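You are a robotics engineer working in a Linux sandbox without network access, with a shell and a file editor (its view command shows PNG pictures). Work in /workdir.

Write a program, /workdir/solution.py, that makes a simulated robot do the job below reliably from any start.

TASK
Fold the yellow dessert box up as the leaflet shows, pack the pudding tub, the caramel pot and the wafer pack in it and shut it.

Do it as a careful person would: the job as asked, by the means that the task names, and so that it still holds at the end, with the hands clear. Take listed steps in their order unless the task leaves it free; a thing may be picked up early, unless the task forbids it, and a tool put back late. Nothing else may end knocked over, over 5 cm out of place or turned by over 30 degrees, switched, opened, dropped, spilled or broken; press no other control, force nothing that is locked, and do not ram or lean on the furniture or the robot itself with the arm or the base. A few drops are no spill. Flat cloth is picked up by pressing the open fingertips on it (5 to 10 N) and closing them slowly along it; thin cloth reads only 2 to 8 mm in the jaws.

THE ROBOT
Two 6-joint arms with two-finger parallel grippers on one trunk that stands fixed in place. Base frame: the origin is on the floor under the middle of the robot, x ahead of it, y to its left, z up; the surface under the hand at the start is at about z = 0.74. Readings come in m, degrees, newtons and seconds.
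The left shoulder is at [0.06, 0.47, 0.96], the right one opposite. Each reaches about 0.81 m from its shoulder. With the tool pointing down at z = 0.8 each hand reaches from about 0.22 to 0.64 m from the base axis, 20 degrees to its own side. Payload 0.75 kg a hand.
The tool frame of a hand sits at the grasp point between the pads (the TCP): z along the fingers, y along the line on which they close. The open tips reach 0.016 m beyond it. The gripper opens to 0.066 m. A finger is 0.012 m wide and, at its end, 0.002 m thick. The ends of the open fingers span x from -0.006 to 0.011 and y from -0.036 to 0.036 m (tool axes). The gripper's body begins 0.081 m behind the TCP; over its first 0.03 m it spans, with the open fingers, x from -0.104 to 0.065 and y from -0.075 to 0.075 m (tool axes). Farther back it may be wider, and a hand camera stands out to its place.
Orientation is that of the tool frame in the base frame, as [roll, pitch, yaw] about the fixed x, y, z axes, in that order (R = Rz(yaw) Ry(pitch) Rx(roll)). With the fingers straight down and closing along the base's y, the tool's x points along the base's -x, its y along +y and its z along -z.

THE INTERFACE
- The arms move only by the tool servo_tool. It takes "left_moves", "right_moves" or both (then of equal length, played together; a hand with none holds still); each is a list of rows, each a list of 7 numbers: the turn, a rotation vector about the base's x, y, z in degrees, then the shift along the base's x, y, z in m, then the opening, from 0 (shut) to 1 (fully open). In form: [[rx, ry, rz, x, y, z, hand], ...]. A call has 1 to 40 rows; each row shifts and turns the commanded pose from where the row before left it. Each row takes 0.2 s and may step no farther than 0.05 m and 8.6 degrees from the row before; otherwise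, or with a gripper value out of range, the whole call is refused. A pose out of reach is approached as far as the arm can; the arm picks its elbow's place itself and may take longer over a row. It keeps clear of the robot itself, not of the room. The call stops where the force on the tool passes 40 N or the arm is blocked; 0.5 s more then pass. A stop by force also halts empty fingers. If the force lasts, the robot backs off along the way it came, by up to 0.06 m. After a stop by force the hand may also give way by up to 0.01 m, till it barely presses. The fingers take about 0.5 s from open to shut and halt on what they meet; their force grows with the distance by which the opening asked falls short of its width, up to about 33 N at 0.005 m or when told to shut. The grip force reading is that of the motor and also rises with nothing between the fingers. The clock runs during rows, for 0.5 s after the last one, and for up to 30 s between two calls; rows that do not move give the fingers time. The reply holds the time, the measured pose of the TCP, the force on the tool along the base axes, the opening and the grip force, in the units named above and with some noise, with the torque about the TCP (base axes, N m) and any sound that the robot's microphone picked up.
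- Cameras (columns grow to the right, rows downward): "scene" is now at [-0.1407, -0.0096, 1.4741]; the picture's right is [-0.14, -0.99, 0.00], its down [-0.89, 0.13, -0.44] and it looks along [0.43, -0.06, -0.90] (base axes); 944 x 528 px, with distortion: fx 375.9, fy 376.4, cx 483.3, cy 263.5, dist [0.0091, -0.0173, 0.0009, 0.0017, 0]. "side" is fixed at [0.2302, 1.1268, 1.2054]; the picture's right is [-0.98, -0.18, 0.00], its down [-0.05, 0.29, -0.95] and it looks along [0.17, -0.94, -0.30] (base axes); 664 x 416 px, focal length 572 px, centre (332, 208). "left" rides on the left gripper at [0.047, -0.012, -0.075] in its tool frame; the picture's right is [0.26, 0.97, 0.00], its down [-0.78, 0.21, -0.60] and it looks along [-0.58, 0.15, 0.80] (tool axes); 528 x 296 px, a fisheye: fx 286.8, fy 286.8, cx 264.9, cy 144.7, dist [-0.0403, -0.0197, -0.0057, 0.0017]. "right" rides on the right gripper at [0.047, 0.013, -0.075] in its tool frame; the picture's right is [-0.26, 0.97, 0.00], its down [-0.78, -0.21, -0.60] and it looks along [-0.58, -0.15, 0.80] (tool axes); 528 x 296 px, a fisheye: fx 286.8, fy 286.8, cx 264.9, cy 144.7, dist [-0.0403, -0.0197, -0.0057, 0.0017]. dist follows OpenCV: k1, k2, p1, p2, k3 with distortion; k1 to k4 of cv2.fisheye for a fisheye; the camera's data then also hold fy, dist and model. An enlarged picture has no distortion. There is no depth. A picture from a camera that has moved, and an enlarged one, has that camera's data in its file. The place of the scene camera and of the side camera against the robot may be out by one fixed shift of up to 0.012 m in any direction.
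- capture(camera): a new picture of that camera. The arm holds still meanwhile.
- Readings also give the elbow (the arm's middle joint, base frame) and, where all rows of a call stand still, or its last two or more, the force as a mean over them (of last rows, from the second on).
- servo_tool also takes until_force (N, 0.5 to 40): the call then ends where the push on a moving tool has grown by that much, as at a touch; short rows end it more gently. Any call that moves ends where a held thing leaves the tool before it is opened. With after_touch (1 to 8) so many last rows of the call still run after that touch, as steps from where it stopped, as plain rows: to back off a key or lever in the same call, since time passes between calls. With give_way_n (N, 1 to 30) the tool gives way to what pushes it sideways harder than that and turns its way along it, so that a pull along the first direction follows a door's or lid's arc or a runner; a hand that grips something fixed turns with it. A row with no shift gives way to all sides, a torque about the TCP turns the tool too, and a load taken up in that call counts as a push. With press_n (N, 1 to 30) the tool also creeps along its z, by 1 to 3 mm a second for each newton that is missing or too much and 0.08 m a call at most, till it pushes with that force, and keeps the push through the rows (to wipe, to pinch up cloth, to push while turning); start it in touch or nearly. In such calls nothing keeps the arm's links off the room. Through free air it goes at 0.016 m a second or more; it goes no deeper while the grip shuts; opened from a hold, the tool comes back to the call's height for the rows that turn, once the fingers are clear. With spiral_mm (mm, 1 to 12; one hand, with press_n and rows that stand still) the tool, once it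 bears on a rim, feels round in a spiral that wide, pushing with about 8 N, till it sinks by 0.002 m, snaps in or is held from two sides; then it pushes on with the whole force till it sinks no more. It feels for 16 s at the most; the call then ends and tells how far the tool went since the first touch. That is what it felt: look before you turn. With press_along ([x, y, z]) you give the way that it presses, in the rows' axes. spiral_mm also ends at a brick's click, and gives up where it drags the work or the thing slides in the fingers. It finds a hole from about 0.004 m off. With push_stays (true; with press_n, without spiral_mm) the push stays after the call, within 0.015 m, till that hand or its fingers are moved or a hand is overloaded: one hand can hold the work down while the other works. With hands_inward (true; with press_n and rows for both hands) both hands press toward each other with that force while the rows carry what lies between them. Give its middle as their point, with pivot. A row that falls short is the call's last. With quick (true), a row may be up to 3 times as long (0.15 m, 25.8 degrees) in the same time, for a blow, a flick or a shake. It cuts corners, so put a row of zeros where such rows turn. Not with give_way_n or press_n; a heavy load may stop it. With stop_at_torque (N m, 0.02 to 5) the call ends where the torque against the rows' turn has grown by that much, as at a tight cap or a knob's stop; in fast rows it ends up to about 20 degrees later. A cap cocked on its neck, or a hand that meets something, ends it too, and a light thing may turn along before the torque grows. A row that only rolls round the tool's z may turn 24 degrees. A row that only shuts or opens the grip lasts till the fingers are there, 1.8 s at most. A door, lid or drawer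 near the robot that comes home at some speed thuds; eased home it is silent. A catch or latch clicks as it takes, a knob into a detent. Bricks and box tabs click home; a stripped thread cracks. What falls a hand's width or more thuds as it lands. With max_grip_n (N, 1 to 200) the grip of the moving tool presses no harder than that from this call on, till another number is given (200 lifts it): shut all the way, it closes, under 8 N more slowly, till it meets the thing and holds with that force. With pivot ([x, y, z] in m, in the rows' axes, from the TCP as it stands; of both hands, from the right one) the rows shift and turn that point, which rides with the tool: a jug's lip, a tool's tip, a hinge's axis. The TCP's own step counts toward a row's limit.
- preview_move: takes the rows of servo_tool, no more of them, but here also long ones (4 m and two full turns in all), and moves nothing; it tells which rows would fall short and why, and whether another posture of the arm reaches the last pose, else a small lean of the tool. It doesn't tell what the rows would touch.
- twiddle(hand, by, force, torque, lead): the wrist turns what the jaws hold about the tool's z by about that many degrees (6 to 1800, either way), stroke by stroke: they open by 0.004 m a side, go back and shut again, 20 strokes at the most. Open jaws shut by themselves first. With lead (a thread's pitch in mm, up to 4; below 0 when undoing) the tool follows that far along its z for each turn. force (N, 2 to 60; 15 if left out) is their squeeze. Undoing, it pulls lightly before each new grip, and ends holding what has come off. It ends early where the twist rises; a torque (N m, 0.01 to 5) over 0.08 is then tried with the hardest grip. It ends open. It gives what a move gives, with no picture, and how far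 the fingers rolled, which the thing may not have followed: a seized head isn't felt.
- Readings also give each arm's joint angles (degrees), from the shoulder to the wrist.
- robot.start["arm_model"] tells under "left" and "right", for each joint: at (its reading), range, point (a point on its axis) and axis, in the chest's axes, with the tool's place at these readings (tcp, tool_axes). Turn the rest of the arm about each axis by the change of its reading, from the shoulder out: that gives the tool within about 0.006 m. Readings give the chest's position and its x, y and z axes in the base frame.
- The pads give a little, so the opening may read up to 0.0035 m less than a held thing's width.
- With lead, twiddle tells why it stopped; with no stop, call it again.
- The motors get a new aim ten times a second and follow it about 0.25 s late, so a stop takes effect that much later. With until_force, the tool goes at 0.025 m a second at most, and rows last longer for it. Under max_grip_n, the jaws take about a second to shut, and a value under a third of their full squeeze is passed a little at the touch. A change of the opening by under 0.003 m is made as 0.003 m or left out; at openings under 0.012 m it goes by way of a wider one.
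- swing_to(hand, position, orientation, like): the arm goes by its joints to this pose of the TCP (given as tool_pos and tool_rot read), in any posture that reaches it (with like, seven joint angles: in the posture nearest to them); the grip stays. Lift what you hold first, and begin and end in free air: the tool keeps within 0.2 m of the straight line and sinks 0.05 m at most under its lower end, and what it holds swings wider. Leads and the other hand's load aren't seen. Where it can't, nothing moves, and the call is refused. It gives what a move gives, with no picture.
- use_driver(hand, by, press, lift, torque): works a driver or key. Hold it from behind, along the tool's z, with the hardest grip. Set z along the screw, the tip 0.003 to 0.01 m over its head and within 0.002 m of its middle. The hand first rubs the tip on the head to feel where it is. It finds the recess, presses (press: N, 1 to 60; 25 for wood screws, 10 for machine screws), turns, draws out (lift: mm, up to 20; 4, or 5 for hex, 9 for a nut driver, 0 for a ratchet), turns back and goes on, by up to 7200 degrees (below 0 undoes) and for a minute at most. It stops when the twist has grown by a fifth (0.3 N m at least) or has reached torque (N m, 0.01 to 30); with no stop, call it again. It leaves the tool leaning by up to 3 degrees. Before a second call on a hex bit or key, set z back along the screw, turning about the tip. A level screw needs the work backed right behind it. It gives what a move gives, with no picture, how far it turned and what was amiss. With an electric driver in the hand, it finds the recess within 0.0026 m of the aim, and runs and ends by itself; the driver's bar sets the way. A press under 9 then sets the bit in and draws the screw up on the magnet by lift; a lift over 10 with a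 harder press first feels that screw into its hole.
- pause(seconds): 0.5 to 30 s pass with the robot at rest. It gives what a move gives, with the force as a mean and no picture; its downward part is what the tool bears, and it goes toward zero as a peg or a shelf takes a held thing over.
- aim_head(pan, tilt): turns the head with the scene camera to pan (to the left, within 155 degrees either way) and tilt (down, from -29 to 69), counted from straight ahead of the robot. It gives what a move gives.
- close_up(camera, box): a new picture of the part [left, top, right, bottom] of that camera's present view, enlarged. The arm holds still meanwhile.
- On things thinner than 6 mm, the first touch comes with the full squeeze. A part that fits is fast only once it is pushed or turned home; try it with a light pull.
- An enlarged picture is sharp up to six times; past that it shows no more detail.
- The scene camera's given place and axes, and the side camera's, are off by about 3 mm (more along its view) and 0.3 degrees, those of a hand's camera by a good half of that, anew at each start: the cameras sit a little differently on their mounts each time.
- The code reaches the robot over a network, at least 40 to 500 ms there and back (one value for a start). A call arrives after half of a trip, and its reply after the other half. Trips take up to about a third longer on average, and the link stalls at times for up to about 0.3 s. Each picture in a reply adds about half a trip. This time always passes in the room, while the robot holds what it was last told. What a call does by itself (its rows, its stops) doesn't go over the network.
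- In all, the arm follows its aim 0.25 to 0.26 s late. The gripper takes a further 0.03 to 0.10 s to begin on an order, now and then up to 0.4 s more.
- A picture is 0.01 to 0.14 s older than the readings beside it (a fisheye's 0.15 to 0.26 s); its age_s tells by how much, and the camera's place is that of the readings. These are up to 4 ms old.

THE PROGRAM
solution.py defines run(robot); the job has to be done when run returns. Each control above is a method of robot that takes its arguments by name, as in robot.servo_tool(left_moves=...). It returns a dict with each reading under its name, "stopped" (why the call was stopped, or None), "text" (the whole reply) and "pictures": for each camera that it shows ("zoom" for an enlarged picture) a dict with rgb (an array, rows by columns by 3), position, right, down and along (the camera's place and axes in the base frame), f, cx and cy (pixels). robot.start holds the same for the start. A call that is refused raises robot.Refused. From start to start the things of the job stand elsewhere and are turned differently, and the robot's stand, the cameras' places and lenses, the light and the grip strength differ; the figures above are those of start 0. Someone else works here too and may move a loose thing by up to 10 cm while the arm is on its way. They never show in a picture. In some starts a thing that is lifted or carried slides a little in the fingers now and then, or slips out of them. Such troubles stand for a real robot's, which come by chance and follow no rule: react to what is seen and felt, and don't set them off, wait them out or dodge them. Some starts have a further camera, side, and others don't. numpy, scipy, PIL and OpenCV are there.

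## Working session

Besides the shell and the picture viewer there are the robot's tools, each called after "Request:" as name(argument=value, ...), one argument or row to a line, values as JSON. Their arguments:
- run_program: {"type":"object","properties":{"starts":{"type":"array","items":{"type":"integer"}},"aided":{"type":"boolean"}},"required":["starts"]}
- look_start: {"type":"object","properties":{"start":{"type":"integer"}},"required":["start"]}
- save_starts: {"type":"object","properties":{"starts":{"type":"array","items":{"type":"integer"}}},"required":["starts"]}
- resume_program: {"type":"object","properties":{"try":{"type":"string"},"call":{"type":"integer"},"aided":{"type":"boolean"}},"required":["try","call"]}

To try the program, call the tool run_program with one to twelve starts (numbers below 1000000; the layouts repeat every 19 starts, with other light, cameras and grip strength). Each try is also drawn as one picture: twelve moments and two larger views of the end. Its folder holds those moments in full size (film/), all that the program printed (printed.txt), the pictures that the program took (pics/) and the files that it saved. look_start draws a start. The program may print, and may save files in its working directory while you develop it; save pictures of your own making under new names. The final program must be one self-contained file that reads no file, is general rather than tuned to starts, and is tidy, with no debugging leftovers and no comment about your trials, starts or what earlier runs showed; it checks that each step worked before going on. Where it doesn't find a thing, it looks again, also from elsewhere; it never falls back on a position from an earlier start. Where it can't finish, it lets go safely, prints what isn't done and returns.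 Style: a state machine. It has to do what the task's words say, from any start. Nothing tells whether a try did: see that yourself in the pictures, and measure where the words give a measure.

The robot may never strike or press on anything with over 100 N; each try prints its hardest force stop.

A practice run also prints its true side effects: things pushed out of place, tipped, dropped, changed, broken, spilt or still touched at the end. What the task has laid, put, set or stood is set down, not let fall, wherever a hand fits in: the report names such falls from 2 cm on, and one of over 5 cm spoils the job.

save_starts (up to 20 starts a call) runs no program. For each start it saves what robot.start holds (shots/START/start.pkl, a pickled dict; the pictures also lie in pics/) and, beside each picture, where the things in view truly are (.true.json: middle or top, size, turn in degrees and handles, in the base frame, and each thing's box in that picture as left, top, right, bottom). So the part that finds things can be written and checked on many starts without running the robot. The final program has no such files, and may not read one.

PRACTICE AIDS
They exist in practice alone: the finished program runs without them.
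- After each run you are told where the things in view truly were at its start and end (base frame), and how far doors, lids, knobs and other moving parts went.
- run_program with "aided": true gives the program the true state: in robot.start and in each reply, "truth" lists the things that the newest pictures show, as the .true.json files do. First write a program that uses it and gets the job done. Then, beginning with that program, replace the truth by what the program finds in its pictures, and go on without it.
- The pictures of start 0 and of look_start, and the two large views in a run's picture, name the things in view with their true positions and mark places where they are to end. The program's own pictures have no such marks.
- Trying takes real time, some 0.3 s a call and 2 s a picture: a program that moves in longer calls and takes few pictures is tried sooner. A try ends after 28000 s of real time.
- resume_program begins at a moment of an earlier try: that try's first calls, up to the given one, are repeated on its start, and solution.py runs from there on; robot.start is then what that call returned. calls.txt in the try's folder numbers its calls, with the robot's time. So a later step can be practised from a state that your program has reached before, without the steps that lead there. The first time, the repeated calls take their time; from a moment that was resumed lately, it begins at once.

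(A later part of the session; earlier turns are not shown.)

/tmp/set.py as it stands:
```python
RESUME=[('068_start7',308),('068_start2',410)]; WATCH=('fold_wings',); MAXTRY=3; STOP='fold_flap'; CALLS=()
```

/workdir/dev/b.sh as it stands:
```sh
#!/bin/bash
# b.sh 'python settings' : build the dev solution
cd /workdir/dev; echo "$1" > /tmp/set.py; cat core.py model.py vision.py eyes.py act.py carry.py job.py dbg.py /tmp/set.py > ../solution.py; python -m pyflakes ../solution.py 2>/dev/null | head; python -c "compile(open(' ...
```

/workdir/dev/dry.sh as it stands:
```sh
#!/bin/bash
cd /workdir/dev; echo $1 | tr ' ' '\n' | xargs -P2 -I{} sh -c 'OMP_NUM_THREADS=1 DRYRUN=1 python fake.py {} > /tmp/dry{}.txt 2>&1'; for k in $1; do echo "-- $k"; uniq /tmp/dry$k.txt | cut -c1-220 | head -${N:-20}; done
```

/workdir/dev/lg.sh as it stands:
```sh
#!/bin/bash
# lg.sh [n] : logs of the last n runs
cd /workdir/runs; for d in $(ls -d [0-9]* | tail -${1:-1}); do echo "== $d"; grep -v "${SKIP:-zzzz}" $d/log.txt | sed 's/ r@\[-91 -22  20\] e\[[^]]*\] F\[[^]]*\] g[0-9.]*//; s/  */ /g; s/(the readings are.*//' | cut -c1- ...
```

Request:
resume_program(
  try="068_start7",
  call=308,
  aided=true,
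)

```text
start 7: the program ran to its end; ended at 846 s after 63 calls; force stops 0; side effects: none; picture: runs/074_start7/film.png
truly, at the start (base frame, m): yellow dessert box middle [0.432, -0.17, 0.757], turned -179.0 degrees; pudding tub middle [0.285, 0.152, 0.772], turned 169.0 degrees; yellow dessert box inside top [0.432, -0.171, 0.759], turned -179.0 degrees; caramel pot middle [0.552, 0.053, 0.772], turned -151.0 degrees; wafer pack middle [0.37, 0.185, 0.772], turned -141.0 degrees; yellow dessert box right side middle [0.316, -0.171, 0.757], turned to 0.0 degrees (shut 90.0, open 0.0); yellow dessert box right front ear middle [0.316, -0.078, 0.757], turned to -0.0 degrees (shut 90.0, open 0.0); yellow dessert box right back ear middle [0.317, -0.261, 0.757], turned to 0.0 degrees (shut 90.0, open 0.0); yellow dessert box front wall middle [0.431, -0.079, 0.757], turned to -0.0 degrees (shut 90.0, open 0.0); white prep board middle [0.432, -0.171, 0.748], turned -89.0 degrees; yellow dessert box wall top middle [0.431, -0.052, 0.757], turned to -0.0 degrees (shut 90.0, open 0.0); yellow dessert box inner wall middle [0.431, -0.025, 0.757], turned to 0.0 degrees (shut 90.0, open 0.0); yellow dessert box back wall middle [0.433, -0.26, 0.757], turned to -0.0 degrees (shut 90.0, open 0.0); yellow dessert box right lid wing middle [0.329, -0.35, 0.757], turned to 0.0 degrees (shut 90.0, open 0.0); yellow dessert box left side middle [0.548, -0.169, 0.757], turned to 0.0 degrees (shut 90.0, open 0.0); yellow dessert box left front ear middle [0.547, -0.076, 0.757], turned to -0.0 degrees (shut 90.0, open 0.0)
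truly, at the end (base frame, m): yellow dessert box middle [0.41, -0.059, 0.757], turned 180.0 degrees; pudding tub middle [0.286, 0.339, 0.756], turned 170.0 degrees; yellow dessert box inside top [0.41, -0.061, 0.759], turned 180.0 degrees; caramel pot middle [0.547, 0.293, 0.756], turned -152.0 degrees; wafer pack middle [0.369, 0.293, 0.756], turned -141.0 degrees; yellow dessert box lid flap middle [0.409, -0.243, 0.904], turned to -1.4 degrees (shut 90.0, open 0.0); yellow dessert box right lid wing middle [0.324, -0.185, 0.848], turned to 92.9 degrees (shut 90.0, open 0.0); yellow dessert box lid middle [0.41, -0.199, 0.836], turned to 23.1 degrees (shut 90.0, open 0.0); yellow dessert box left lid wing middle [0.496, -0.186, 0.848], turned to 93.3 degrees (shut 90.0, open 0.0); white prep board middle [0.432, -0.171, 0.748], turned -89.0 degrees; yellow dessert box back wall middle [0.41, -0.146, 0.771], turned to 34.1 degrees (shut 90.0, open 0.0); yellow dessert box right back ear middle [0.345, -0.121, 0.782], turned to 92.5 degrees (shut 90.0, open 0.0); yellow dessert box left back ear middle [0.475, -0.122, 0.782], turned to 91.5 degrees (shut 90.0, open 0.0); yellow dessert box right side middle [0.318, -0.058, 0.782], turned to 88.8 degrees (shut 90.0, open 0.0)
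truly, parts that move: yellow dessert box right side turns from 90 (shut) to 0 (open) degrees: 0 at the start, 0 to 88.8 on the way, 88.8 at the end; yellow dessert box right front ear turns from 90 (shut) to 0 (open) degrees: -0 at the start, -0 to 89.6 on the way, 89.6 at the end; yellow dessert box right back ear turns from 90 (shut) to 0 (open) degrees: 0 at the start, 0 to 92.6 on the way, 92.5 at the end; yellow dessert box front wall turns from 90 (shut) to 0 (open) degrees: -0 at the start, -0 to 89.5 on the way, 89.5 at the end; yellow dessert box wall top turns from 90 (shut) to 0 (open) degrees: -0 at the start, -0 to 80 on the way, 80 at the end; yellow dessert box inner wall turns from 90 (shut) to 0 (open) degrees: 0 at the start, 0 to 99.1 on the way, 99 at the end; yellow dessert box back wall turns from 90 (shut) to 0 (open) degrees: -0 at the start, -0 to 39.2 on the way, 34.1 at the end; yellow dessert box right lid wing turns from 90 (shut) to 0 (open) degrees: 0 at the start, -0.6 to 172 on the way, 92.9 at the end
The box is folded, packed and shut.
done 371 {'fold wing -1': 2, 'fold wing 1': 2}
```

Request:
resume_program(
  try="068_start2",
  call=410,
  aided=true,
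)

```text
start 2: the program ran to its end; ended at 1213 s after 50 calls; force stops 0; side effects: none; picture: runs/075_start2/film.png
truly, at the start (base frame, m): yellow dessert box middle [0.442, -0.164, 0.757], turned 180.0 degrees; pudding tub middle [0.337, 0.179, 0.772], turned -54.0 degrees; yellow dessert box inside top [0.442, -0.165, 0.759], turned 180.0 degrees; caramel pot middle [0.503, 0.067, 0.772], turned -61.0 degrees; wafer pack middle [0.466, 0.203, 0.772], turned 122.0 degrees; yellow dessert box right side middle [0.327, -0.163, 0.757], turned to 0.0 degrees (shut 90.0, open 0.0); yellow dessert box right front ear middle [0.327, -0.071, 0.757], turned to -0.0 degrees (shut 90.0, open 0.0); yellow dessert box right back ear middle [0.327, -0.254, 0.757], turned to 0.0 degrees (shut 90.0, open 0.0); yellow dessert box front wall middle [0.442, -0.073, 0.757], turned to -0.0 degrees (shut 90.0, open 0.0); white prep board middle [0.442, -0.165, 0.748], turned -90.0 degrees; yellow dessert box wall top middle [0.442, -0.045, 0.757], turned to -0.0 degrees (shut 90.0, open 0.0); yellow dessert box back wall middle [0.442, -0.254, 0.757], turned to -0.0 degrees (shut 90.0, open 0.0); yellow dessert box inner wall middle [0.443, -0.019, 0.757], turned to 0.0 degrees (shut 90.0, open 0.0); yellow dessert box right lid wing middle [0.337, -0.343, 0.757], turned to 0.0 degrees (shut 90.0, open 0.0); yellow dessert box lid middle [0.442, -0.34, 0.757], turned to 0.0 degrees (shut 90.0, open 0.0); yellow dessert box left side middle [0.558, -0.164, 0.757], turned to 0.0 degrees (shut 90.0, open 0.0)
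truly, at the end (base frame, m): yellow dessert box middle [0.402, -0.003, 0.757], turned 179.0 degrees; pudding tub middle [0.356, -0.001, 0.775], turned -53.0 degrees; yellow dessert box inside top [0.402, -0.005, 0.759], turned 179.0 degrees; caramel pot middle [0.404, -0.024, 0.775], turned -62.0 degrees; wafer pack middle [0.449, -0.008, 0.775], turned 89.0 degrees; white prep board middle [0.442, -0.165, 0.748], turned -90.0 degrees; yellow dessert box right back ear middle [0.336, -0.065, 0.782], turned to 90.3 degrees (shut 90.0, open 0.0); yellow dessert box back wall middle [0.401, -0.07, 0.782], turned to 87.5 degrees (shut 90.0, open 0.0); yellow dessert box wall top middle [0.403, 0.061, 0.806], turned to 83.6 degrees (shut 90.0, open 0.0); yellow dessert box right front ear middle [0.34, 0.062, 0.782], turned to 89.6 degrees (shut 90.0, open 0.0); yellow dessert box front wall middle [0.403, 0.064, 0.782], turned to 89.4 degrees (shut 90.0, open 0.0); yellow dessert box inner wall middle [0.403, 0.057, 0.783], turned to 95.5 degrees (shut 90.0, open 0.0); yellow dessert box lid flap middle [0.403, 0.052, 0.783], turned to 85.8 degrees (shut 90.0, open 0.0); yellow dessert box left back ear middle [0.465, -0.067, 0.782], turned to 90.3 degrees (shut 90.0, open 0.0)
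truly, parts that move: yellow dessert box right side turns from 90 (shut) to 0 (open) degrees: 0 at the start, 0 to 89.7 on the way, 89.7 at the end; yellow dessert box right front ear turns from 90 (shut) to 0 (open) degrees: -0 at the start, -0 to 89.6 on the way, 89.6 at the end; yellow dessert box right back ear turns from 90 (shut) to 0 (open) degrees: 0 at the start, 0 to 94.1 on the way, 90.3 at the end; yellow dessert box front wall turns from 90 (shut) to 0 (open) degrees: -0 at the start, -0 to 89.4 on the way, 89.4 at the end; yellow dessert box wall top turns from 90 (shut) to 0 (open) degrees: -0 at the start, -0 to 83.6 on the way, 83.6 at the end; yellow dessert box back wall turns from 90 (shut) to 0 (open) degrees: -0 at the start, -0 to 90.7 on the way, 87.5 at the end; yellow dessert box inner wall turns from 90 (shut) to 0 (open) degrees: 0 at the start, 0 to 95.5 on the way, 95.5 at the end; yellow dessert box right lid wing turns from 90 (shut) to 0 (open) degrees: 0 at the start, 0 to 95 on the way, 93.1 at the end
The box is folded, packed and shut.
done 460 {}
```

```bash
cd /workdir/dev; ./lg.sh 2 | sed 's/l@\[ 0 -12 3\] e\[[^]]*\] F\[[^]]*\] g[0-9.]*//'
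```

```text
== 074_start7
[308] raise_back_wall 0.411 -0.069 -2.3 BEf=90 BEn=92 B=33 L=0
 .312  box 0.409 -0.068 -2 B34 L0
 .315  r@[-110 -179 74] e[ 1 -2 -4] F[-2 -4 1] g2.2 box 0.412 -0.060 -3 B27 Fl-1 Wn-1
 .318  r@[ -78 -106 115] e[-4 -7 -5] F[ -8 -12 6] g2.0 box 0.412 -0.061 -4 B16 Fl-17 Wn108
 .320  r@[ -84 -109 207] e[-1 -2 -2] F[ 0 1 -4] g49.8 box 0.412 -0.061 -4 B31 Fl-2
 .322 l@[ 0 6 44] e[ 1 0 -3] F[ 12 -15 -4] g60.2 r@[ -84 -119 251] e[-1 -2 -3] F[ 0 2 -3] g49.8 box 0.412 -0.065 -3 B31 Fl-2
[323] fold_wings 0.415 -0.066 -3.3 B=27/31 L=30/24 Fl=-11/-2 Wn=54 Wf=6/9
> fold wing -1 1
 .327  box 0.411 -0.065 -3 B31 L24
 .330  r@[ -94 -160 80] e[ 1 -3 -5] F[-5 -2 4] g65.8 box 0.411 -0.063 -3 B31 L24 Wn55
 .332  r@[ -72 -132 99] e[-8 1 -4] F[-10 -4 0] g38.6 box 0.411 -0.063 -3 B39 L24 Wn100
 .334  r@[ -66 -142 94] e[-6 1 -5] F[-12 -5 3] g4.2 box 0.413 -0.060 -1 B28 L33 Fl-7 Wn172
 .337  r@[ -91 -212 178] e[-1 -1 -2] F[ 1 0 -4] g65.9 box 0.414 -0.059 -1 B31 Fl-4
 .339 l@[ 0 6 44] e[ 0 0 -3] F[ 13 -16 -5] g60.2 r@[ -98 -242 210] e[-1 -2 -3] F[ 2 0 -5] g65.9 box 0.413 -0.062 -1 B31 Fl-4
[340] fold_wings 0.415 -0.063 -1.1 B=29 L=27/23 Fl=-12/-4 Wn=92 Wf=8
 .344  box 0.413 -0.061 -1 B31 L23
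 .347  r@[ 110 -154 97] e[ 0 0 -3] F[-1 1 2] g2.1 box 0.412 -0.059 -1 B27 Wf8
 .349  r@[ 78 -114 112] e[ 0 -5 -1] F[1 0 0] g2.2 box 0.413 -0.058 0 B29 L37 Fl-7 Wf109
 .351  r@[ 84 -123 204] e[-1 -1 -2] F[-1 0 -5] g49.8 box 0.413 -0.058 0 B33 Fl-4
 .353 l@[ 0 5 45] e[-1 1 -3] F[ 11 -14 -4] g60.2 r@[ 84 -137 247] e[-1 0 -3] F[ 4 2 -2] g49.8 box 0.411 -0.059 0 B33 Fl-4
[354] fold_wings 0.414 -0.059 0.1 B=33 L=20 Fl=0/-4 Wn=94 Wf=56
> fold wing 1 1
 .358  box 0.411 -0.059 0 B33 L23
 .361  r@[ 94 -162 81] e[ 1 -1 -1] F[-8 -2 4] g65.9 box 0.411 -0.058 0 B33 L23 Wf56
 .363  r@[ 72 -135 101] e[ 5 -7 -5] F[ 9 1 -7] g39.2 box 0.411 -0.058 0 B36 L21 Wf98
 .365  r@[ 66 -144 95] e[ 6 -5 -1] F[11 2 0] g4.3 box 0.411 -0.058 0 B32 L26 Fl-1 Wf172
 .367  r@[ 91 -220 174] e[ 0 -1 -3] F[ 6 0 -3] g65.9 box 0.411 -0.058 -1 B34 Fl-1
 .369 l@[ 0 5 45] e[ 1 1 -2] F[ 13 -16 -3] g60.2 r@[ 98 -253 205] e[ 0 -3 -2] F[-1 0 -5] g65.9 box 0.410 -0.059 0 B34 Fl-1
[370] fold_wings 0.413 -0.060 -0.0 B=36 L=18/23 Fl=8/-1 Wn=95 Wf=91
END done 371 241
== 075_start2
[410] pack 0.394 -0.007 -2.0 B=24 L=27 Fl=55 Wn=95 Wf=92
 waf(0.440,-0.014) s0.78 d[0.8 0.5] car(0.394,-0.029) s0.63 d[-0.1 -0.3] pud(0.347,-0.006) s0.84 d[1.2 0.3]
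[423] shut_lid 0.394 -0.005 -1.9 B=89 L=54 Fl=52
[458] shut_lid 0.399 -0.003 -1.0 B=85 L=93 Fl=78/86
END done 460 204
```

```bash
cd /workdir/dev; ./b.sh "pass"; PH=45 N=30 ./dry.sh "5" | tail -2
```

```text
The box is folded, packed and shut.
done 425 {'clear space': 2, 'seat the tabs': 2, 'fold wing -1': 2, 'fold wing 1': 2, 'pack the pudding tub': 2}
```

Request:
run_program(
  starts=[20,22,24,25,28,29,31,32,33,34,35,37],
  aided=true,
)

```text
start 20: the program ran to its end; ended at 1104 s after 479 calls; force stops 0; side effects: none; picture: runs/076_start20/film.png
truly, at the start (base frame, m): yellow dessert box middle [0.442, -0.135, 0.757], turned 179.0 degrees; pudding tub middle [0.34, 0.157, 0.772], turned -145.0 degrees; yellow dessert box inside top [0.442, -0.137, 0.759], turned 179.0 degrees; caramel pot middle [0.569, 0.185, 0.772], turned -88.0 degrees; wafer pack middle [0.444, 0.1, 0.772], turned -139.0 degrees; yellow dessert box right back ear middle [0.325, -0.224, 0.757], turned to 0.0 degrees (shut 90.0, open 0.0); yellow dessert box right side middle [0.326, -0.134, 0.757], turned to 0.0 degrees (shut 90.0, open 0.0); yellow dessert box back wall middle [0.441, -0.226, 0.757], turned to -0.0 degrees (shut 90.0, open 0.0); white prep board middle [0.442, -0.137, 0.748], turned -91.0 degrees; yellow dessert box right lid wing middle [0.335, -0.313, 0.757], turned to 0.0 degrees (shut 90.0, open 0.0); yellow dessert box right front ear middle [0.327, -0.042, 0.757], turned to -0.0 degrees (shut 90.0, open 0.0); yellow dessert box lid middle [0.44, -0.312, 0.757], turned to 0.0 degrees (shut 90.0, open 0.0); yellow dessert box front wall middle [0.443, -0.045, 0.757], turned to -0.0 degrees (shut 90.0, open 0.0); yellow dessert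 box wall top middle [0.443, -0.017, 0.757], turned to -0.0 degrees (shut 90.0, open 0.0); yellow dessert box left back ear middle [0.556, -0.227, 0.757], turned to 0.0 degrees (shut 90.0, open 0.0); yellow dessert box left side middle [0.558, -0.137, 0.757], turned to 0.0 degrees (shut 90.0, open 0.0)
truly, at the end (base frame, m): yellow dessert box middle [0.395, 0.001, 0.757], turned -180.0 degrees; pudding tub middle [0.346, -0.005, 0.775], turned -146.0 degrees; yellow dessert box inside top [0.395, 0.0, 0.759], turned -180.0 degrees; caramel pot middle [0.397, -0.027, 0.775], turned -89.0 degrees; wafer pack middle [0.443, -0.009, 0.775], turned -89.0 degrees; white prep board middle [0.442, -0.137, 0.748], turned -91.0 degrees; yellow dessert box wall top middle [0.395, 0.065, 0.806], turned to 79.9 degrees (shut 90.0, open 0.0); yellow dessert box right back ear middle [0.331, -0.062, 0.782], turned to 90.1 degrees (shut 90.0, open 0.0); yellow dessert box right front ear middle [0.332, 0.064, 0.782], turned to 89.6 degrees (shut 90.0, open 0.0); yellow dessert box back wall middle [0.396, -0.066, 0.782], turned to 87.6 degrees (shut 90.0, open 0.0); yellow dessert box front wall middle [0.395, 0.068, 0.782], turned to 89.5 degrees (shut 90.0, open 0.0); yellow dessert box inner wall middle [0.395, 0.061, 0.783], turned to 99.1 degrees (shut 90.0, open 0.0); yellow dessert box lid flap middle [0.395, 0.056, 0.781], turned to 84.9 degrees (shut 90.0, open 0.0); yellow dessert box left front ear middle [0.457, 0.065, 0.782], turned to 89.6 degrees (shut 90.0, open 0.0); yellow dessert box left back ear middle [0.46, -0.061, 0.782], turned to 90.2 degrees (shut 90.0, open 0.0)
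truly, parts that move: yellow dessert box right back ear turns from 90 (shut) to 0 (open) degrees: 0 at the start, -22.2 to 171.3 on the way, 90.1 at the end; yellow dessert box right side turns from 90 (shut) to 0 (open) degrees: 0 at the start, 0 to 144.7 on the way, 89.8 at the end; yellow dessert box back wall turns from 90 (shut) to 0 (open) degrees: -0 at the start, -3.3 to 90.7 on the way, 87.6 at the end; yellow dessert box right lid wing turns from 90 (shut) to 0 (open) degrees: 0 at the start, 0 to 172 on the way, 93.7 at the end; yellow dessert box right front ear turns from 90 (shut) to 0 (open) degrees: -0 at the start, -22.3 to 141 on the way, 89.6 at the end; yellow dessert box lid turns from 90 (shut) to 0 (open) degrees: 0 at the start, -0.5 to 94.9 on the way, 94.9 at the end; yellow dessert box front wall turns from 90 (shut) to 0 (open) degrees: -0 at the start, -0 to 90.7 on the way, 89.5 at the end; yellow dessert box wall top turns from 90 (shut) to 0 (open) degrees: -0 at the start, -0 to 96.6 on the way, 79.9 at the end
clear_space: the pudding tub is no longer where it was
The box is folded, packed and shut.
done 479 {'clear space': 4, 'fold wing -1': 2, 'fold wing 1': 2}

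start 22: the program ran to its end; ended at 997 s after 429 calls; force stops 0; side effects: none; picture: runs/076_start22/film.png
truly, at the start (base frame, m): yellow dessert box middle [0.445, -0.038, 0.757], turned -179.0 degrees; pudding tub middle [0.307, 0.147, 0.772], turned -135.0 degrees; yellow dessert box inside top [0.445, -0.04, 0.759], turned -179.0 degrees; caramel pot middle [0.568, 0.239, 0.772], turned 138.0 degrees; wafer pack middle [0.409, 0.225, 0.772], turned 167.0 degrees; yellow dessert box right side middle [0.329, -0.039, 0.757], turned to 0.0 degrees (shut 90.0, open 0.0); yellow dessert box right back ear middle [0.33, -0.13, 0.757], turned to 0.0 degrees (shut 90.0, open 0.0); yellow dessert box right front ear middle [0.328, 0.053, 0.757], turned to -0.0 degrees (shut 90.0, open 0.0); white prep board middle [0.445, -0.04, 0.748], turned -89.0 degrees; yellow dessert box back wall middle [0.446, -0.129, 0.757], turned to -0.0 degrees (shut 90.0, open 0.0); yellow dessert box front wall middle [0.444, 0.053, 0.757], turned to -0.0 degrees (shut 90.0, open 0.0); yellow dessert box right lid wing middle [0.342, -0.218, 0.757], turned to 0.0 degrees (shut 90.0, open 0.0); yellow dessert box wall top middle [0.444, 0.08, 0.757], turned to -0.0 degrees (shut 90.0, open 0.0); yellow dessert box inner wall middle [0.443, 0.107, 0.757], turned to 0.0 degrees (shut 90.0, open 0.0); yellow dessert box lid middle [0.447, -0.214, 0.757], turned to 0.0 degrees (shut 90.0, open 0.0); yellow dessert box left side middle [0.561, -0.037, 0.757], turned to 0.0 degrees (shut 90.0, open 0.0)
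truly, at the end (base frame, m): yellow dessert box middle [0.389, 0.005, 0.757], turned -179.0 degrees; pudding tub middle [0.339, 0.001, 0.775], turned -104.0 degrees; yellow dessert box inside top [0.389, 0.003, 0.759], turned -179.0 degrees; caramel pot middle [0.392, -0.024, 0.775], turned 139.0 degrees; wafer pack middle [0.437, -0.004, 0.775], turned -89.0 degrees; yellow dessert box wall top middle [0.387, 0.069, 0.806], turned to 87.1 degrees (shut 90.0, open 0.0); yellow dessert box right front ear middle [0.325, 0.068, 0.782], turned to 89.6 degrees (shut 90.0, open 0.0); yellow dessert box front wall middle [0.387, 0.072, 0.782], turned to 89.4 degrees (shut 90.0, open 0.0); yellow dessert box right back ear middle [0.325, -0.059, 0.782], turned to 89.5 degrees (shut 90.0, open 0.0); yellow dessert box inner wall middle [0.388, 0.065, 0.782], turned to 92.0 degrees (shut 90.0, open 0.0); yellow dessert box back wall middle [0.39, -0.062, 0.782], turned to 87.5 degrees (shut 90.0, open 0.0); yellow dessert box lid flap middle [0.388, 0.06, 0.781], turned to 85.1 degrees (shut 90.0, open 0.0); yellow dessert box left front ear middle [0.45, 0.07, 0.782], turned to 89.6 degrees (shut 90.0, open 0.0); yellow dessert box left back ear middle [0.454, -0.057, 0.782], turned to 89.4 degrees (shut 90.0, open 0.0)
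truly, parts that move: yellow dessert box right side turns from 90 (shut) to 0 (open) degrees: 0 at the start, 0 to 146.2 on the way, 89.8 at the end; yellow dessert box right back ear turns from 90 (shut) to 0 (open) degrees: 0 at the start, -26.4 to 169.1 on the way, 89.5 at the end; yellow dessert box right front ear turns from 90 (shut) to 0 (open) degrees: -0 at the start, -26.4 to 134.6 on the way, 89.6 at the end; yellow dessert box back wall turns from 90 (shut) to 0 (open) degrees: -0 at the start, -3.4 to 90.7 on the way, 87.5 at the end; yellow dessert box front wall turns from 90 (shut) to 0 (open) degrees: -0 at the start, -0 to 90.6 on the way, 89.4 at the end; yellow dessert box right lid wing turns from 90 (shut) to 0 (open) degrees: 0 at the start, -0.3 to 172 on the way, 91.5 at the end; yellow dessert box wall top turns from 90 (shut) to 0 (open) degrees: -0 at the start, -0 to 96.7 on the way, 87.1 at the end; yellow dessert box inner wall turns from 90 (shut) to 0 (open) degrees: 0 at the start, 0 to 110.1 on the way, 92 at the end
The box is folded, packed and shut.
done 429 {'fold wing -1': 2, 'fold wing 1': 2}

start 24: the program ran to its end; ended at 1092 s after 466 calls; force stops 0; side effects: none; picture: runs/076_start24/film.png
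truly, at the start (base frame, m): yellow dessert box middle [0.395, -0.222, 0.757], turned -180.0 degrees; pudding tub middle [0.412, 0.211, 0.765], turned 1.0 degrees; yellow dessert box inside top [0.395, -0.224, 0.759], turned -180.0 degrees; caramel pot middle [0.408, 0.004, 0.772], turned 91.0 degrees; wafer pack middle [0.351, -0.005, 0.772], turned -97.0 degrees; yellow dessert box inner wall middle [0.394, -0.077, 0.757], turned to 0.0 degrees (shut 90.0, open 0.0); yellow dessert box wall top middle [0.394, -0.104, 0.757], turned to 0.0 degrees (shut 90.0, open 0.0); yellow dessert box front wall middle [0.394, -0.132, 0.757], turned to -0.0 degrees (shut 90.0, open 0.0); yellow dessert box right front ear middle [0.279, -0.131, 0.757], turned to -0.0 degrees (shut 90.0, open 0.0); yellow dessert box left front ear middle [0.51, -0.129, 0.757], turned to -0.0 degrees (shut 90.0, open 0.0); yellow dessert box right side middle [0.279, -0.223, 0.757], turned to 0.0 degrees (shut 90.0, open 0.0); yellow dessert box right back ear middle [0.28, -0.314, 0.757], turned to 0.0 degrees (shut 90.0, open 0.0); yellow dessert box back wall middle [0.396, -0.313, 0.757], turned to -0.0 degrees (shut 90.0, open 0.0); white prep board middle [0.395, -0.224, 0.748], turned -90.0 degrees; yellow dessert box right lid wing middle [0.292, -0.402, 0.757], turned to 0.0 degrees (shut 90.0, open 0.0); yellow dessert box lid middle [0.397, -0.399, 0.757], turned to 0.0 degrees (shut 90.0, open 0.0)
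truly, at the end (base frame, m): yellow dessert box middle [0.389, 0.005, 0.757], turned -179.0 degrees; pudding tub middle [0.342, 0.004, 0.775], turned 11.0 degrees; yellow dessert box inside top [0.389, 0.003, 0.759], turned -179.0 degrees; caramel pot middle [0.388, -0.015, 0.775], turned 97.0 degrees; wafer pack middle [0.436, 0.0, 0.775], turned -88.0 degrees; white prep board middle [0.395, -0.224, 0.748], turned -90.0 degrees; yellow dessert box wall top middle [0.387, 0.069, 0.806], turned to 81.2 degrees (shut 90.0, open 0.0); yellow dessert box right front ear middle [0.325, 0.067, 0.782], turned to 89.6 degrees (shut 90.0, open 0.0); yellow dessert box front wall middle [0.387, 0.072, 0.782], turned to 89.5 degrees (shut 90.0, open 0.0); yellow dessert box right back ear middle [0.325, -0.06, 0.782], turned to 89.4 degrees (shut 90.0, open 0.0); yellow dessert box back wall middle [0.39, -0.063, 0.782], turned to 87.5 degrees (shut 90.0, open 0.0); yellow dessert box inner wall middle [0.387, 0.065, 0.783], turned to 97.9 degrees (shut 90.0, open 0.0); yellow dessert box lid flap middle [0.387, 0.06, 0.782], turned to 85.3 degrees (shut 90.0, open 0.0); yellow dessert box left front ear middle [0.45, 0.07, 0.782], turned to 89.6 degrees (shut 90.0, open 0.0); yellow dessert box left back ear middle [0.454, -0.057, 0.782], turned to 89.4 degrees (shut 90.0, open 0.0)
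truly, parts that move: yellow dessert box inner wall turns from 90 (shut) to 0 (open) degrees: 0 at the start, 0 to 109.7 on the way, 97.9 at the end; yellow dessert box wall top turns from 90 (shut) to 0 (open) degrees: 0 at the start, 0 to 96.7 on the way, 81.2 at the end; yellow dessert box front wall turns from 90 (shut) to 0 (open) degrees: -0 at the start, -0 to 91.1 on the way, 89.5 at the end; yellow dessert box right front ear turns from 90 (shut) to 0 (open) degrees: -0 at the start, -28 to 142.2 on the way, 89.6 at the end; yellow dessert box left front ear turns from 90 (shut) to 0 (open) degrees: -0 at the start, -20.2 to 137.5 on the way, 89.6 at the end; yellow dessert box right side turns from 90 (shut) to 0 (open) degrees: 0 at the start, 0 to 147.1 on the way, 89.8 at the end; yellow dessert box right back ear turns from 90 (shut) to 0 (open) degrees: 0 at the start, -28 to 169.8 on the way, 89.4 at the end; yellow dessert box back wall turns from 90 (shut) to 0 (open) degrees: -0 at the start, -3.4 to 90.7 on the way, 87.5 at the end
The box is folded, packed and shut.
done 466 {'clear space': 2, 'slide the tray to the right': 2, 'fold wing -1': 2, 'fold wing 1': 2, 'pack the pudding tub': 2}

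start 25: the program ran to its end; ended at 1042 s after 422 calls; force stops 0; side effects: none; picture: runs/076_start25/film.png
truly, at the start (base frame, m): yellow dessert box middle [0.497, -0.062, 0.757], turned -180.0 degrees; pudding tub middle [0.426, 0.154, 0.772], turned -130.0 degrees; yellow dessert box inside top [0.497, -0.064, 0.759], turned -180.0 degrees; caramel pot middle [0.587, 0.296, 0.772], turned 57.0 degrees; wafer pack middle [0.444, 0.28, 0.772], turned -143.0 degrees; yellow dessert box right side middle [0.381, -0.063, 0.757], turned to 0.0 degrees (shut 90.0, open 0.0); yellow dessert box right front ear middle [0.381, 0.03, 0.757], turned to -0.0 degrees (shut 90.0, open 0.0); yellow dessert box right back ear middle [0.382, -0.153, 0.757], turned to 0.0 degrees (shut 90.0, open 0.0); white prep board middle [0.497, -0.064, 0.748], turned -90.0 degrees; yellow dessert box front wall middle [0.496, 0.028, 0.757], turned to -0.0 degrees (shut 90.0, open 0.0); yellow dessert box back wall middle [0.497, -0.153, 0.757], turned to -0.0 degrees (shut 90.0, open 0.0); yellow dessert box wall top middle [0.496, 0.056, 0.757], turned to -0.0 degrees (shut 90.0, open 0.0); yellow dessert box right lid wing middle [0.393, -0.242, 0.757], turned to 0.0 degrees (shut 90.0, open 0.0); yellow dessert box inner wall middle [0.496, 0.083, 0.757], turned to 0.0 degrees (shut 90.0, open 0.0); yellow dessert box lid middle [0.497, -0.239, 0.757], turned to 0.0 degrees (shut 90.0, open 0.0); yellow dessert box left side middle [0.612, -0.062, 0.757], turned to 0.0 degrees (shut 90.0, open 0.0)
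truly, at the end (base frame, m): yellow dessert box middle [0.416, 0.028, 0.757], turned -178.0 degrees; pudding tub middle [0.367, 0.024, 0.775], turned -128.0 degrees; yellow dessert box inside top [0.416, 0.026, 0.759], turned -178.0 degrees; caramel pot middle [0.42, 0.001, 0.775], turned 60.0 degrees; wafer pack middle [0.463, 0.02, 0.775], turned -87.0 degrees; yellow dessert box wall top middle [0.414, 0.091, 0.806], turned to 89.1 degrees (shut 90.0, open 0.0); yellow dessert box right front ear middle [0.352, 0.089, 0.782], turned to 89.6 degrees (shut 90.0, open 0.0); yellow dessert box front wall middle [0.414, 0.094, 0.782], turned to 89.4 degrees (shut 90.0, open 0.0); yellow dessert box inner wall middle [0.414, 0.087, 0.782], turned to 90.1 degrees (shut 90.0, open 0.0); yellow dessert box lid flap middle [0.415, 0.083, 0.78], turned to 84.8 degrees (shut 90.0, open 0.0); yellow dessert box left front ear middle [0.477, 0.093, 0.782], turned to 89.6 degrees (shut 90.0, open 0.0); yellow dessert box right back ear middle [0.354, -0.038, 0.782], turned to 90.2 degrees (shut 90.0, open 0.0)
truly, parts that move: yellow dessert box right side turns from 90 (shut) to 0 (open) degrees: 0 at the start, -0.6 to 146.7 on the way, 89.8 at the end; yellow dessert box right front ear turns from 90 (shut) to 0 (open) degrees: -0 at the start, -27.7 to 140.7 on the way, 89.6 at the end; yellow dessert box right back ear turns from 90 (shut) to 0 (open) degrees: 0 at the start, -27.7 to 172 on the way, 90.2 at the end; yellow dessert box front wall turns from 90 (shut) to 0 (open) degrees: -0 at the start, -0 to 91.3 on the way, 89.4 at the end; yellow dessert box back wall turns from 90 (shut) to 0 (open) degrees: -0 at the start, -3.4 to 90.7 on the way, 90.7 at the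 end; yellow dessert box wall top turns from 90 (shut) to 0 (open) degrees: -0 at the start, -0 to 96.8 on the way, 89.1 at the end; yellow dessert box right lid wing turns from 90 (shut) to 0 (open) degrees: 0 at the start, -0.2 to 172 on the way, 93.6 at the end; yellow dessert box inner wall turns from 90 (shut) to 0 (open) degrees: 0 at the start, 0 to 109.2 on the way, 90.1 at the end
The box is folded, packed and shut.
done 422 {'fold wing -1': 2, 'fold wing 1': 2}

start 28: the program ran to its end; ended at 974 s after 398 calls; force stops 0; side effects: none; picture: runs/076_start28/film.png
truly, at the start (base frame, m): yellow dessert box middle [0.4, -0.078, 0.757], turned -180.0 degrees; pudding tub middle [0.28, 0.188, 0.772], turned 103.0 degrees; yellow dessert box inside top [0.4, -0.08, 0.759], turned -180.0 degrees; caramel pot middle [0.554, 0.21, 0.772], turned -40.0 degrees; wafer pack middle [0.472, 0.264, 0.772], turned -11.0 degrees; yellow dessert box right side middle [0.284, -0.078, 0.757], turned to 0.0 degrees (shut 90.0, open 0.0); white prep board middle [0.4, -0.08, 0.748], turned -90.0 degrees; yellow dessert box front wall middle [0.4, 0.013, 0.757], turned to -0.0 degrees (shut 90.0, open 0.0); yellow dessert box right front ear middle [0.284, 0.014, 0.757], turned to -0.0 degrees (shut 90.0, open 0.0); yellow dessert box wall top middle [0.4, 0.04, 0.757], turned to -0.0 degrees (shut 90.0, open 0.0); yellow dessert box right back ear middle [0.285, -0.168, 0.757], turned to 0.0 degrees (shut 90.0, open 0.0); yellow dessert box back wall middle [0.4, -0.169, 0.757], turned to -0.0 degrees (shut 90.0, open 0.0); yellow dessert box inner wall middle [0.4, 0.067, 0.757], turned to 0.0 degrees (shut 90.0, open 0.0); yellow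 dessert box left side middle [0.516, -0.078, 0.757], turned to 0.0 degrees (shut 90.0, open 0.0); yellow dessert box left front ear middle [0.516, 0.014, 0.757], turned to -0.0 degrees (shut 90.0, open 0.0); yellow dessert box lid middle [0.4, -0.254, 0.757], turned to 0.0 degrees (shut 90.0, open 0.0)
truly, at the end (base frame, m): yellow dessert box middle [0.393, 0.006, 0.757], turned -178.0 degrees; pudding tub middle [0.342, 0.001, 0.775], turned 105.0 degrees; yellow dessert box inside top [0.393, 0.004, 0.759], turned -178.0 degrees; caramel pot middle [0.397, -0.02, 0.775], turned -39.0 degrees; wafer pack middle [0.441, 0.0, 0.775], turned 92.0 degrees; yellow dessert box wall top middle [0.39, 0.069, 0.806], turned to 83.4 degrees (shut 90.0, open 0.0); yellow dessert box right front ear middle [0.328, 0.067, 0.782], turned to 89.6 degrees (shut 90.0, open 0.0); yellow dessert box front wall middle [0.39, 0.072, 0.782], turned to 89.4 degrees (shut 90.0, open 0.0); yellow dessert box inner wall middle [0.391, 0.065, 0.783], turned to 95.7 degrees (shut 90.0, open 0.0); yellow dessert box right back ear middle [0.33, -0.06, 0.782], turned to 90.2 degrees (shut 90.0, open 0.0); yellow dessert box lid flap middle [0.391, 0.061, 0.782], turned to 85.4 degrees (shut 90.0, open 0.0); white prep board middle [0.4, -0.079, 0.748], turned -90.0 degrees; yellow dessert box back wall middle [0.395, -0.062, 0.782], turned to 87.6 degrees (shut 90.0, open 0.0); yellow dessert box left front ear middle [0.453, 0.071, 0.782], turned to 89.6 degrees (shut 90.0, open 0.0)
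truly, parts that move: yellow dessert box right side turns from 90 (shut) to 0 (open) degrees: 0 at the start, 0 to 147.1 on the way, 89.8 at the end; yellow dessert box front wall turns from 90 (shut) to 0 (open) degrees: -0 at the start, -1.1 to 91 on the way, 89.4 at the end; yellow dessert box right front ear turns from 90 (shut) to 0 (open) degrees: -0 at the start, -28 to 141.5 on the way, 89.6 at the end; yellow dessert box wall top turns from 90 (shut) to 0 (open) degrees: -0 at the start, -0 to 96.1 on the way, 83.4 at the end; yellow dessert box right back ear turns from 90 (shut) to 0 (open) degrees: 0 at the start, -28 to 171.1 on the way, 90.2 at the end; yellow dessert box back wall turns from 90 (shut) to 0 (open) degrees: -0 at the start, -3.4 to 90.7 on the way, 87.6 at the end; yellow dessert box inner wall turns from 90 (shut) to 0 (open) degrees: 0 at the start, 0 to 108.8 on the way, 95.7 at the end; yellow dessert box left side turns from 90 (shut) to 0 (open) degrees: 0 at the start, 0 to 144 on the way, 89.8 at the end
The box is folded, packed and shut.
done 398 {'fold wing -1': 2, 'fold wing 1': 2}

start 29: the program ran to its end; ended at 426 s after 239 calls; force stops 0; side effects: none; picture: runs/076_start29/film.png
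truly, at the start (base frame, m): yellow dessert box middle [0.432, -0.169, 0.757], turned -179.0 degrees; pudding tub middle [0.414, 0.085, 0.772], turned 38.0 degrees; yellow dessert box inside top [0.432, -0.171, 0.759], turned -179.0 degrees; caramel pot middle [0.585, 0.138, 0.772], turned -140.0 degrees; wafer pack middle [0.466, 0.186, 0.772], turned 133.0 degrees; yellow dessert box right side middle [0.316, -0.171, 0.757], turned to 0.0 degrees (shut 90.0, open 0.0); yellow dessert box right front ear middle [0.315, -0.078, 0.757], turned to -0.0 degrees (shut 90.0, open 0.0); yellow dessert box right back ear middle [0.317, -0.261, 0.757], turned to 0.0 degrees (shut 90.0, open 0.0); white prep board middle [0.432, -0.171, 0.748], turned -89.0 degrees; yellow dessert box front wall middle [0.431, -0.079, 0.757], turned to -0.0 degrees (shut 90.0, open 0.0); yellow dessert box back wall middle [0.433, -0.26, 0.757], turned to -0.0 degrees (shut 90.0, open 0.0); yellow dessert box wall top middle [0.431, -0.051, 0.757], turned to -0.0 degrees (shut 90.0, open 0.0); yellow dessert box inner wall middle [0.43, -0.024, 0.757], turned to 0.0 degrees (shut 90.0, open 0.0); yellow dessert box right lid wing middle [0.329, -0.35, 0.757], turned to 0.0 degrees (shut 90.0, open 0.0); yellow dessert box lid middle [0.434, -0.346, 0.757], turned to 0.0 degrees (shut 90.0, open 0.0); yellow dessert box left side middle [0.547, -0.168, 0.757], turned to 0.0 degrees (shut 90.0, open 0.0)
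truly, at the end (base frame, m): yellow dessert box middle [0.432, -0.169, 0.757], turned -179.0 degrees; pudding tub middle [0.354, 0.286, 0.756], turned 39.0 degrees; yellow dessert box inside top [0.432, -0.171, 0.759], turned -179.0 degrees; caramel pot middle [0.585, 0.138, 0.772], turned -140.0 degrees; wafer pack middle [0.525, 0.339, 0.756], turned 135.0 degrees; yellow dessert box right lid wing middle [0.329, -0.35, 0.757], turned to 0.0 degrees (shut 90.0, open 0.0); yellow dessert box lid flap middle [0.434, -0.427, 0.757], turned to 0.0 degrees (shut 90.0, open 0.0); yellow dessert box lid middle [0.434, -0.346, 0.757], turned to 0.0 degrees (shut 90.0, open 0.0); yellow dessert box right back ear middle [0.317, -0.261, 0.757], turned to 0.0 degrees (shut 90.0, open 0.0); yellow dessert box back wall middle [0.433, -0.26, 0.757], turned to 0.0 degrees (shut 90.0, open 0.0); yellow dessert box left lid wing middle [0.538, -0.347, 0.757], turned to 0.0 degrees (shut 90.0, open 0.0); yellow dessert box right side middle [0.316, -0.171, 0.757], turned to 0.0 degrees (shut 90.0, open 0.0); yellow dessert box left back ear middle [0.548, -0.258, 0.757], turned to 0.0 degrees (shut 90.0, open 0.0); white prep board middle [0.432, -0.171, 0.748], turned -89.0 degrees; yellow dessert box left side middle [0.547, -0.168, 0.757], turned to 0.0 degrees (shut 90.0, open 0.0); yellow dessert box right front ear middle [0.315, -0.078, 0.757], turned to 0.0 degrees (shut 90.0, open 0.0)
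truly, parts that move: yellow dessert box right side turns from 90 (shut) to 0 (open) degrees: 0 at the start, 0 to 0 on the way, 0 at the end; yellow dessert box right front ear turns from 90 (shut) to 0 (open) degrees: -0 at the start, -0 to -0 on the way, 0 at the end; yellow dessert box right back ear turns from 90 (shut) to 0 (open) degrees: 0 at the start, 0 to 0 on the way, 0 at the end; yellow dessert box front wall turns from 90 (shut) to 0 (open) degrees: -0 at the start, -0 to -0 on the way, 0 at the end; yellow dessert box back wall turns from 90 (shut) to 0 (open) degrees: -0 at the start, -0 to -0 on the way, 0 at the end; yellow dessert box wall top turns from 90 (shut) to 0 (open) degrees: -0 at the start, -0 to -0 on the way, 0 at the end; yellow dessert box inner wall turns from 90 (shut) to 0 (open) degrees: 0 at the start, 0 to 0 on the way, 0 at the end; yellow dessert box right lid wing turns from 90 (shut) to 0 (open) degrees: 0 at the start, 0 to 0 on the way, 0 at the end
clear_space: the pudding tub is no longer where it was
clear_space: the pudding tub is no longer where it was
clear_space: the wafer pack is no longer where it was
Not done: clear space and all that follows (12 tries to clear space were not enough).
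clear_space 239 {'clear space': 13, 'recover': 3}

start 31: the program ran to its end; ended at 931 s after 387 calls; force stops 0; side effects: none; picture: runs/076_start31/film.png
truly, at the start (base frame, m): yellow dessert box middle [0.441, -0.172, 0.757], turned -179.0 degrees; pudding tub middle [0.348, 0.203, 0.772], turned -140.0 degrees; yellow dessert box inside top [0.441, -0.174, 0.759], turned -179.0 degrees; caramel pot middle [0.367, 0.082, 0.772], turned -20.0 degrees; wafer pack middle [0.286, 0.111, 0.772], turned 85.0 degrees; yellow dessert box back wall middle [0.443, -0.263, 0.757], turned to -0.0 degrees (shut 90.0, open 0.0); yellow dessert box right back ear middle [0.327, -0.264, 0.757], turned to 0.0 degrees (shut 90.0, open 0.0); white prep board middle [0.441, -0.174, 0.748], turned -89.0 degrees; yellow dessert box lid middle [0.444, -0.348, 0.757], turned to 0.0 degrees (shut 90.0, open 0.0); yellow dessert box right side middle [0.325, -0.174, 0.757], turned to 0.0 degrees (shut 90.0, open 0.0); yellow dessert box right lid wing middle [0.339, -0.353, 0.757], turned to 0.0 degrees (shut 90.0, open 0.0); yellow dessert box left back ear middle [0.558, -0.26, 0.757], turned to 0.0 degrees (shut 90.0, open 0.0); yellow dessert box left side middle [0.557, -0.17, 0.757], turned to 0.0 degrees (shut 90.0, open 0.0); yellow dessert box front wall middle [0.44, -0.081, 0.757], turned to -0.0 degrees (shut 90.0, open 0.0); yellow dessert box left lid wing middle [0.549, -0.349, 0.757], turned to 0.0 degrees (shut 90.0, open 0.0); yellow dessert box right front ear middle [0.324, -0.081, 0.757], turned to -0.0 degrees (shut 90.0, open 0.0)
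truly, at the end (base frame, m): yellow dessert box middle [0.392, -0.006, 0.757], turned 179.0 degrees; pudding tub middle [0.348, 0.288, 0.756], turned -140.0 degrees; yellow dessert box inside top [0.392, -0.008, 0.759], turned 179.0 degrees; caramel pot middle [0.606, 0.294, 0.756], turned -27.0 degrees; wafer pack middle [0.438, -0.013, 0.775], turned 91.0 degrees; yellow dessert box lid flap middle [0.39, -0.182, 0.9], turned to 55.7 degrees (shut 90.0, open 0.0); yellow dessert box lid middle [0.391, -0.15, 0.833], turned to 17.7 degrees (shut 90.0, open 0.0); yellow dessert box right lid wing middle [0.305, -0.137, 0.846], turned to 93.6 degrees (shut 90.0, open 0.0); white prep board middle [0.441, -0.173, 0.748], turned -89.0 degrees; yellow dessert box left lid wing middle [0.477, -0.139, 0.846], turned to 93.0 degrees (shut 90.0, open 0.0); yellow dessert box back wall middle [0.391, -0.092, 0.771], turned to 34.3 degrees (shut 90.0, open 0.0); yellow dessert box right back ear middle [0.327, -0.067, 0.782], turned to 92.3 degrees (shut 90.0, open 0.0); yellow dessert box wall top middle [0.393, 0.058, 0.806], turned to 88.2 degrees (shut 90.0, open 0.0); yellow dessert box right front ear middle [0.33, 0.058, 0.782], turned to 89.6 degrees (shut 90.0, open 0.0); yellow dessert box front wall middle [0.393, 0.061, 0.782], turned to 89.4 degrees (shut 90.0, open 0.0); yellow dessert box inner wall middle [0.393, 0.054, 0.782], turned to 91.0 degrees (shut 90.0, open 0.0)
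truly, parts that move: yellow dessert box back wall turns from 90 (shut) to 0 (open) degrees: -0 at the start, -3.4 to 85.6 on the way, 34.3 at the end; yellow dessert box right back ear turns from 90 (shut) to 0 (open) degrees: 0 at the start, -28.3 to 172 on the way, 92.3 at the end; yellow dessert box lid turns from 90 (shut) to 0 (open) degrees: 0 at the start, -0.3 to 42.2 on the way, 17.7 at the end; yellow dessert box right side turns from 90 (shut) to 0 (open) degrees: 0 at the start, 0 to 147.2 on the way, 89.2 at the end; yellow dessert box right lid wing turns from 90 (shut) to 0 (open) degrees: 0 at the start, 0 to 172 on the way, 93.6 at the end; yellow dessert box left back ear turns from 90 (shut) to 0 (open) degrees: 0 at the start, -23.9 to 172 on the way, 91.7 at the end; yellow dessert box left side turns from 90 (shut) to 0 (open) degrees: 0 at the start, 0 to 145.5 on the way, 89 at the end; yellow dessert box front wall turns from 90 (shut) to 0 (open) degrees: -0 at the start, -0 to 91 on the way, 89.4 at the end
pack: the caramel pot is no longer where it was
pack: there is no way to take the caramel pot
pack: there is no way to take the caramel pot
pack: there is no way to take the caramel pot
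pack: there is no way to take the caramel pot
pack: there is no way to take the caramel pot
Not done: pack and all that follows (6 tries to pack the caramel pot were not enough).
pack 387 {'clear space': 3, 'fold wing -1': 2, 'fold wing 1': 2, 'pack the caramel pot': 7, 'recover': 6}

start 32: the program ran to its end; ended at 1068 s after 455 calls; force stops 0; side effects: none; picture: runs/076_start32/film.png
truly, at the start (base frame, m): yellow dessert box middle [0.45, -0.278, 0.757], turned -180.0 degrees; pudding tub middle [0.402, 0.113, 0.772], turned -178.0 degrees; yellow dessert box inside top [0.45, -0.28, 0.759], turned -180.0 degrees; caramel pot middle [0.507, 0.073, 0.772], turned -94.0 degrees; wafer pack middle [0.548, 0.0, 0.772], turned -50.0 degrees; yellow dessert box right side middle [0.334, -0.278, 0.757], turned to 0.0 degrees (shut 90.0, open 0.0); yellow dessert box inner wall middle [0.45, -0.133, 0.757], turned to 0.0 degrees (shut 90.0, open 0.0); yellow dessert box right front ear middle [0.335, -0.186, 0.757], turned to -0.0 degrees (shut 90.0, open 0.0); yellow dessert box wall top middle [0.45, -0.16, 0.757], turned to -0.0 degrees (shut 90.0, open 0.0); yellow dessert box right back ear middle [0.335, -0.368, 0.757], turned to 0.0 degrees (shut 90.0, open 0.0); yellow dessert box front wall middle [0.45, -0.187, 0.757], turned to -0.0 degrees (shut 90.0, open 0.0); white prep board middle [0.45, -0.28, 0.748], turned -90.0 degrees; yellow dessert box back wall middle [0.45, -0.369, 0.757], turned to -0.0 degrees (shut 90.0, open 0.0); yellow dessert box right lid wing middle [0.345, -0.457, 0.757], turned to 0.0 degrees (shut 90.0, open 0.0); yellow dessert box left side middle [0.566, -0.278, 0.757], turned to 0.0 degrees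 (shut 90.0, open 0.0); yellow dessert box lid middle [0.45, -0.454, 0.757], turned to 0.0 degrees (shut 90.0, open 0.0)
truly, at the end (base frame, m): yellow dessert box middle [0.382, 0.004, 0.757], turned -178.0 degrees; pudding tub middle [0.335, 0.004, 0.775], turned -176.0 degrees; yellow dessert box inside top [0.382, 0.003, 0.759], turned -178.0 degrees; caramel pot middle [0.383, -0.015, 0.775], turned -93.0 degrees; wafer pack middle [0.43, -0.003, 0.775], turned -88.0 degrees; white prep board middle [0.45, -0.279, 0.748], turned -90.0 degrees; yellow dessert box wall top middle [0.379, 0.068, 0.806], turned to 79.8 degrees (shut 90.0, open 0.0); yellow dessert box front wall middle [0.379, 0.071, 0.782], turned to 89.5 degrees (shut 90.0, open 0.0); yellow dessert box right front ear middle [0.317, 0.065, 0.782], turned to 89.6 degrees (shut 90.0, open 0.0); yellow dessert box inner wall middle [0.38, 0.064, 0.783], turned to 99.2 degrees (shut 90.0, open 0.0); yellow dessert box right back ear middle [0.32, -0.061, 0.782], turned to 90.2 degrees (shut 90.0, open 0.0); yellow dessert box back wall middle [0.385, -0.063, 0.782], turned to 87.6 degrees (shut 90.0, open 0.0); yellow dessert box lid flap middle [0.38, 0.059, 0.781], turned to 85.0 degrees (shut 90.0, open 0.0); yellow dessert box left front ear middle [0.442, 0.07, 0.782], turned to 89.6 degrees (shut 90.0, open 0.0)
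truly, parts that move: yellow dessert box right side turns from 90 (shut) to 0 (open) degrees: 0 at the start, -0.2 to 147.6 on the way, 89.8 at the end; yellow dessert box inner wall turns from 90 (shut) to 0 (open) degrees: 0 at the start, 0 to 110.6 on the way, 99.2 at the end; yellow dessert box right front ear turns from 90 (shut) to 0 (open) degrees: -0 at the start, -29.4 to 141.3 on the way, 89.6 at the end; yellow dessert box wall top turns from 90 (shut) to 0 (open) degrees: -0 at the start, -0 to 96.7 on the way, 79.8 at the end; yellow dessert box right back ear turns from 90 (shut) to 0 (open) degrees: 0 at the start, -29.4 to 172 on the way, 90.2 at the end; yellow dessert box front wall turns from 90 (shut) to 0 (open) degrees: -0 at the start, -0 to 91 on the way, 89.5 at the end; yellow dessert box back wall turns from 90 (shut) to 0 (open) degrees: -0 at the start, -1.6 to 90.7 on the way, 87.6 at the end; yellow dessert box right lid wing turns from 90 (shut) to 0 (open) degrees: 0 at the start, 0 to 172 on the way, 92.6 at the end
The box is folded, packed and shut.
done 455 {'clear space': 3, 'fold wing -1': 2, 'fold wing 1': 2}

start 33: the program ran to its end; ended at 1104 s after 451 calls; force stops 0; side effects: none; picture: runs/076_start33/film.png
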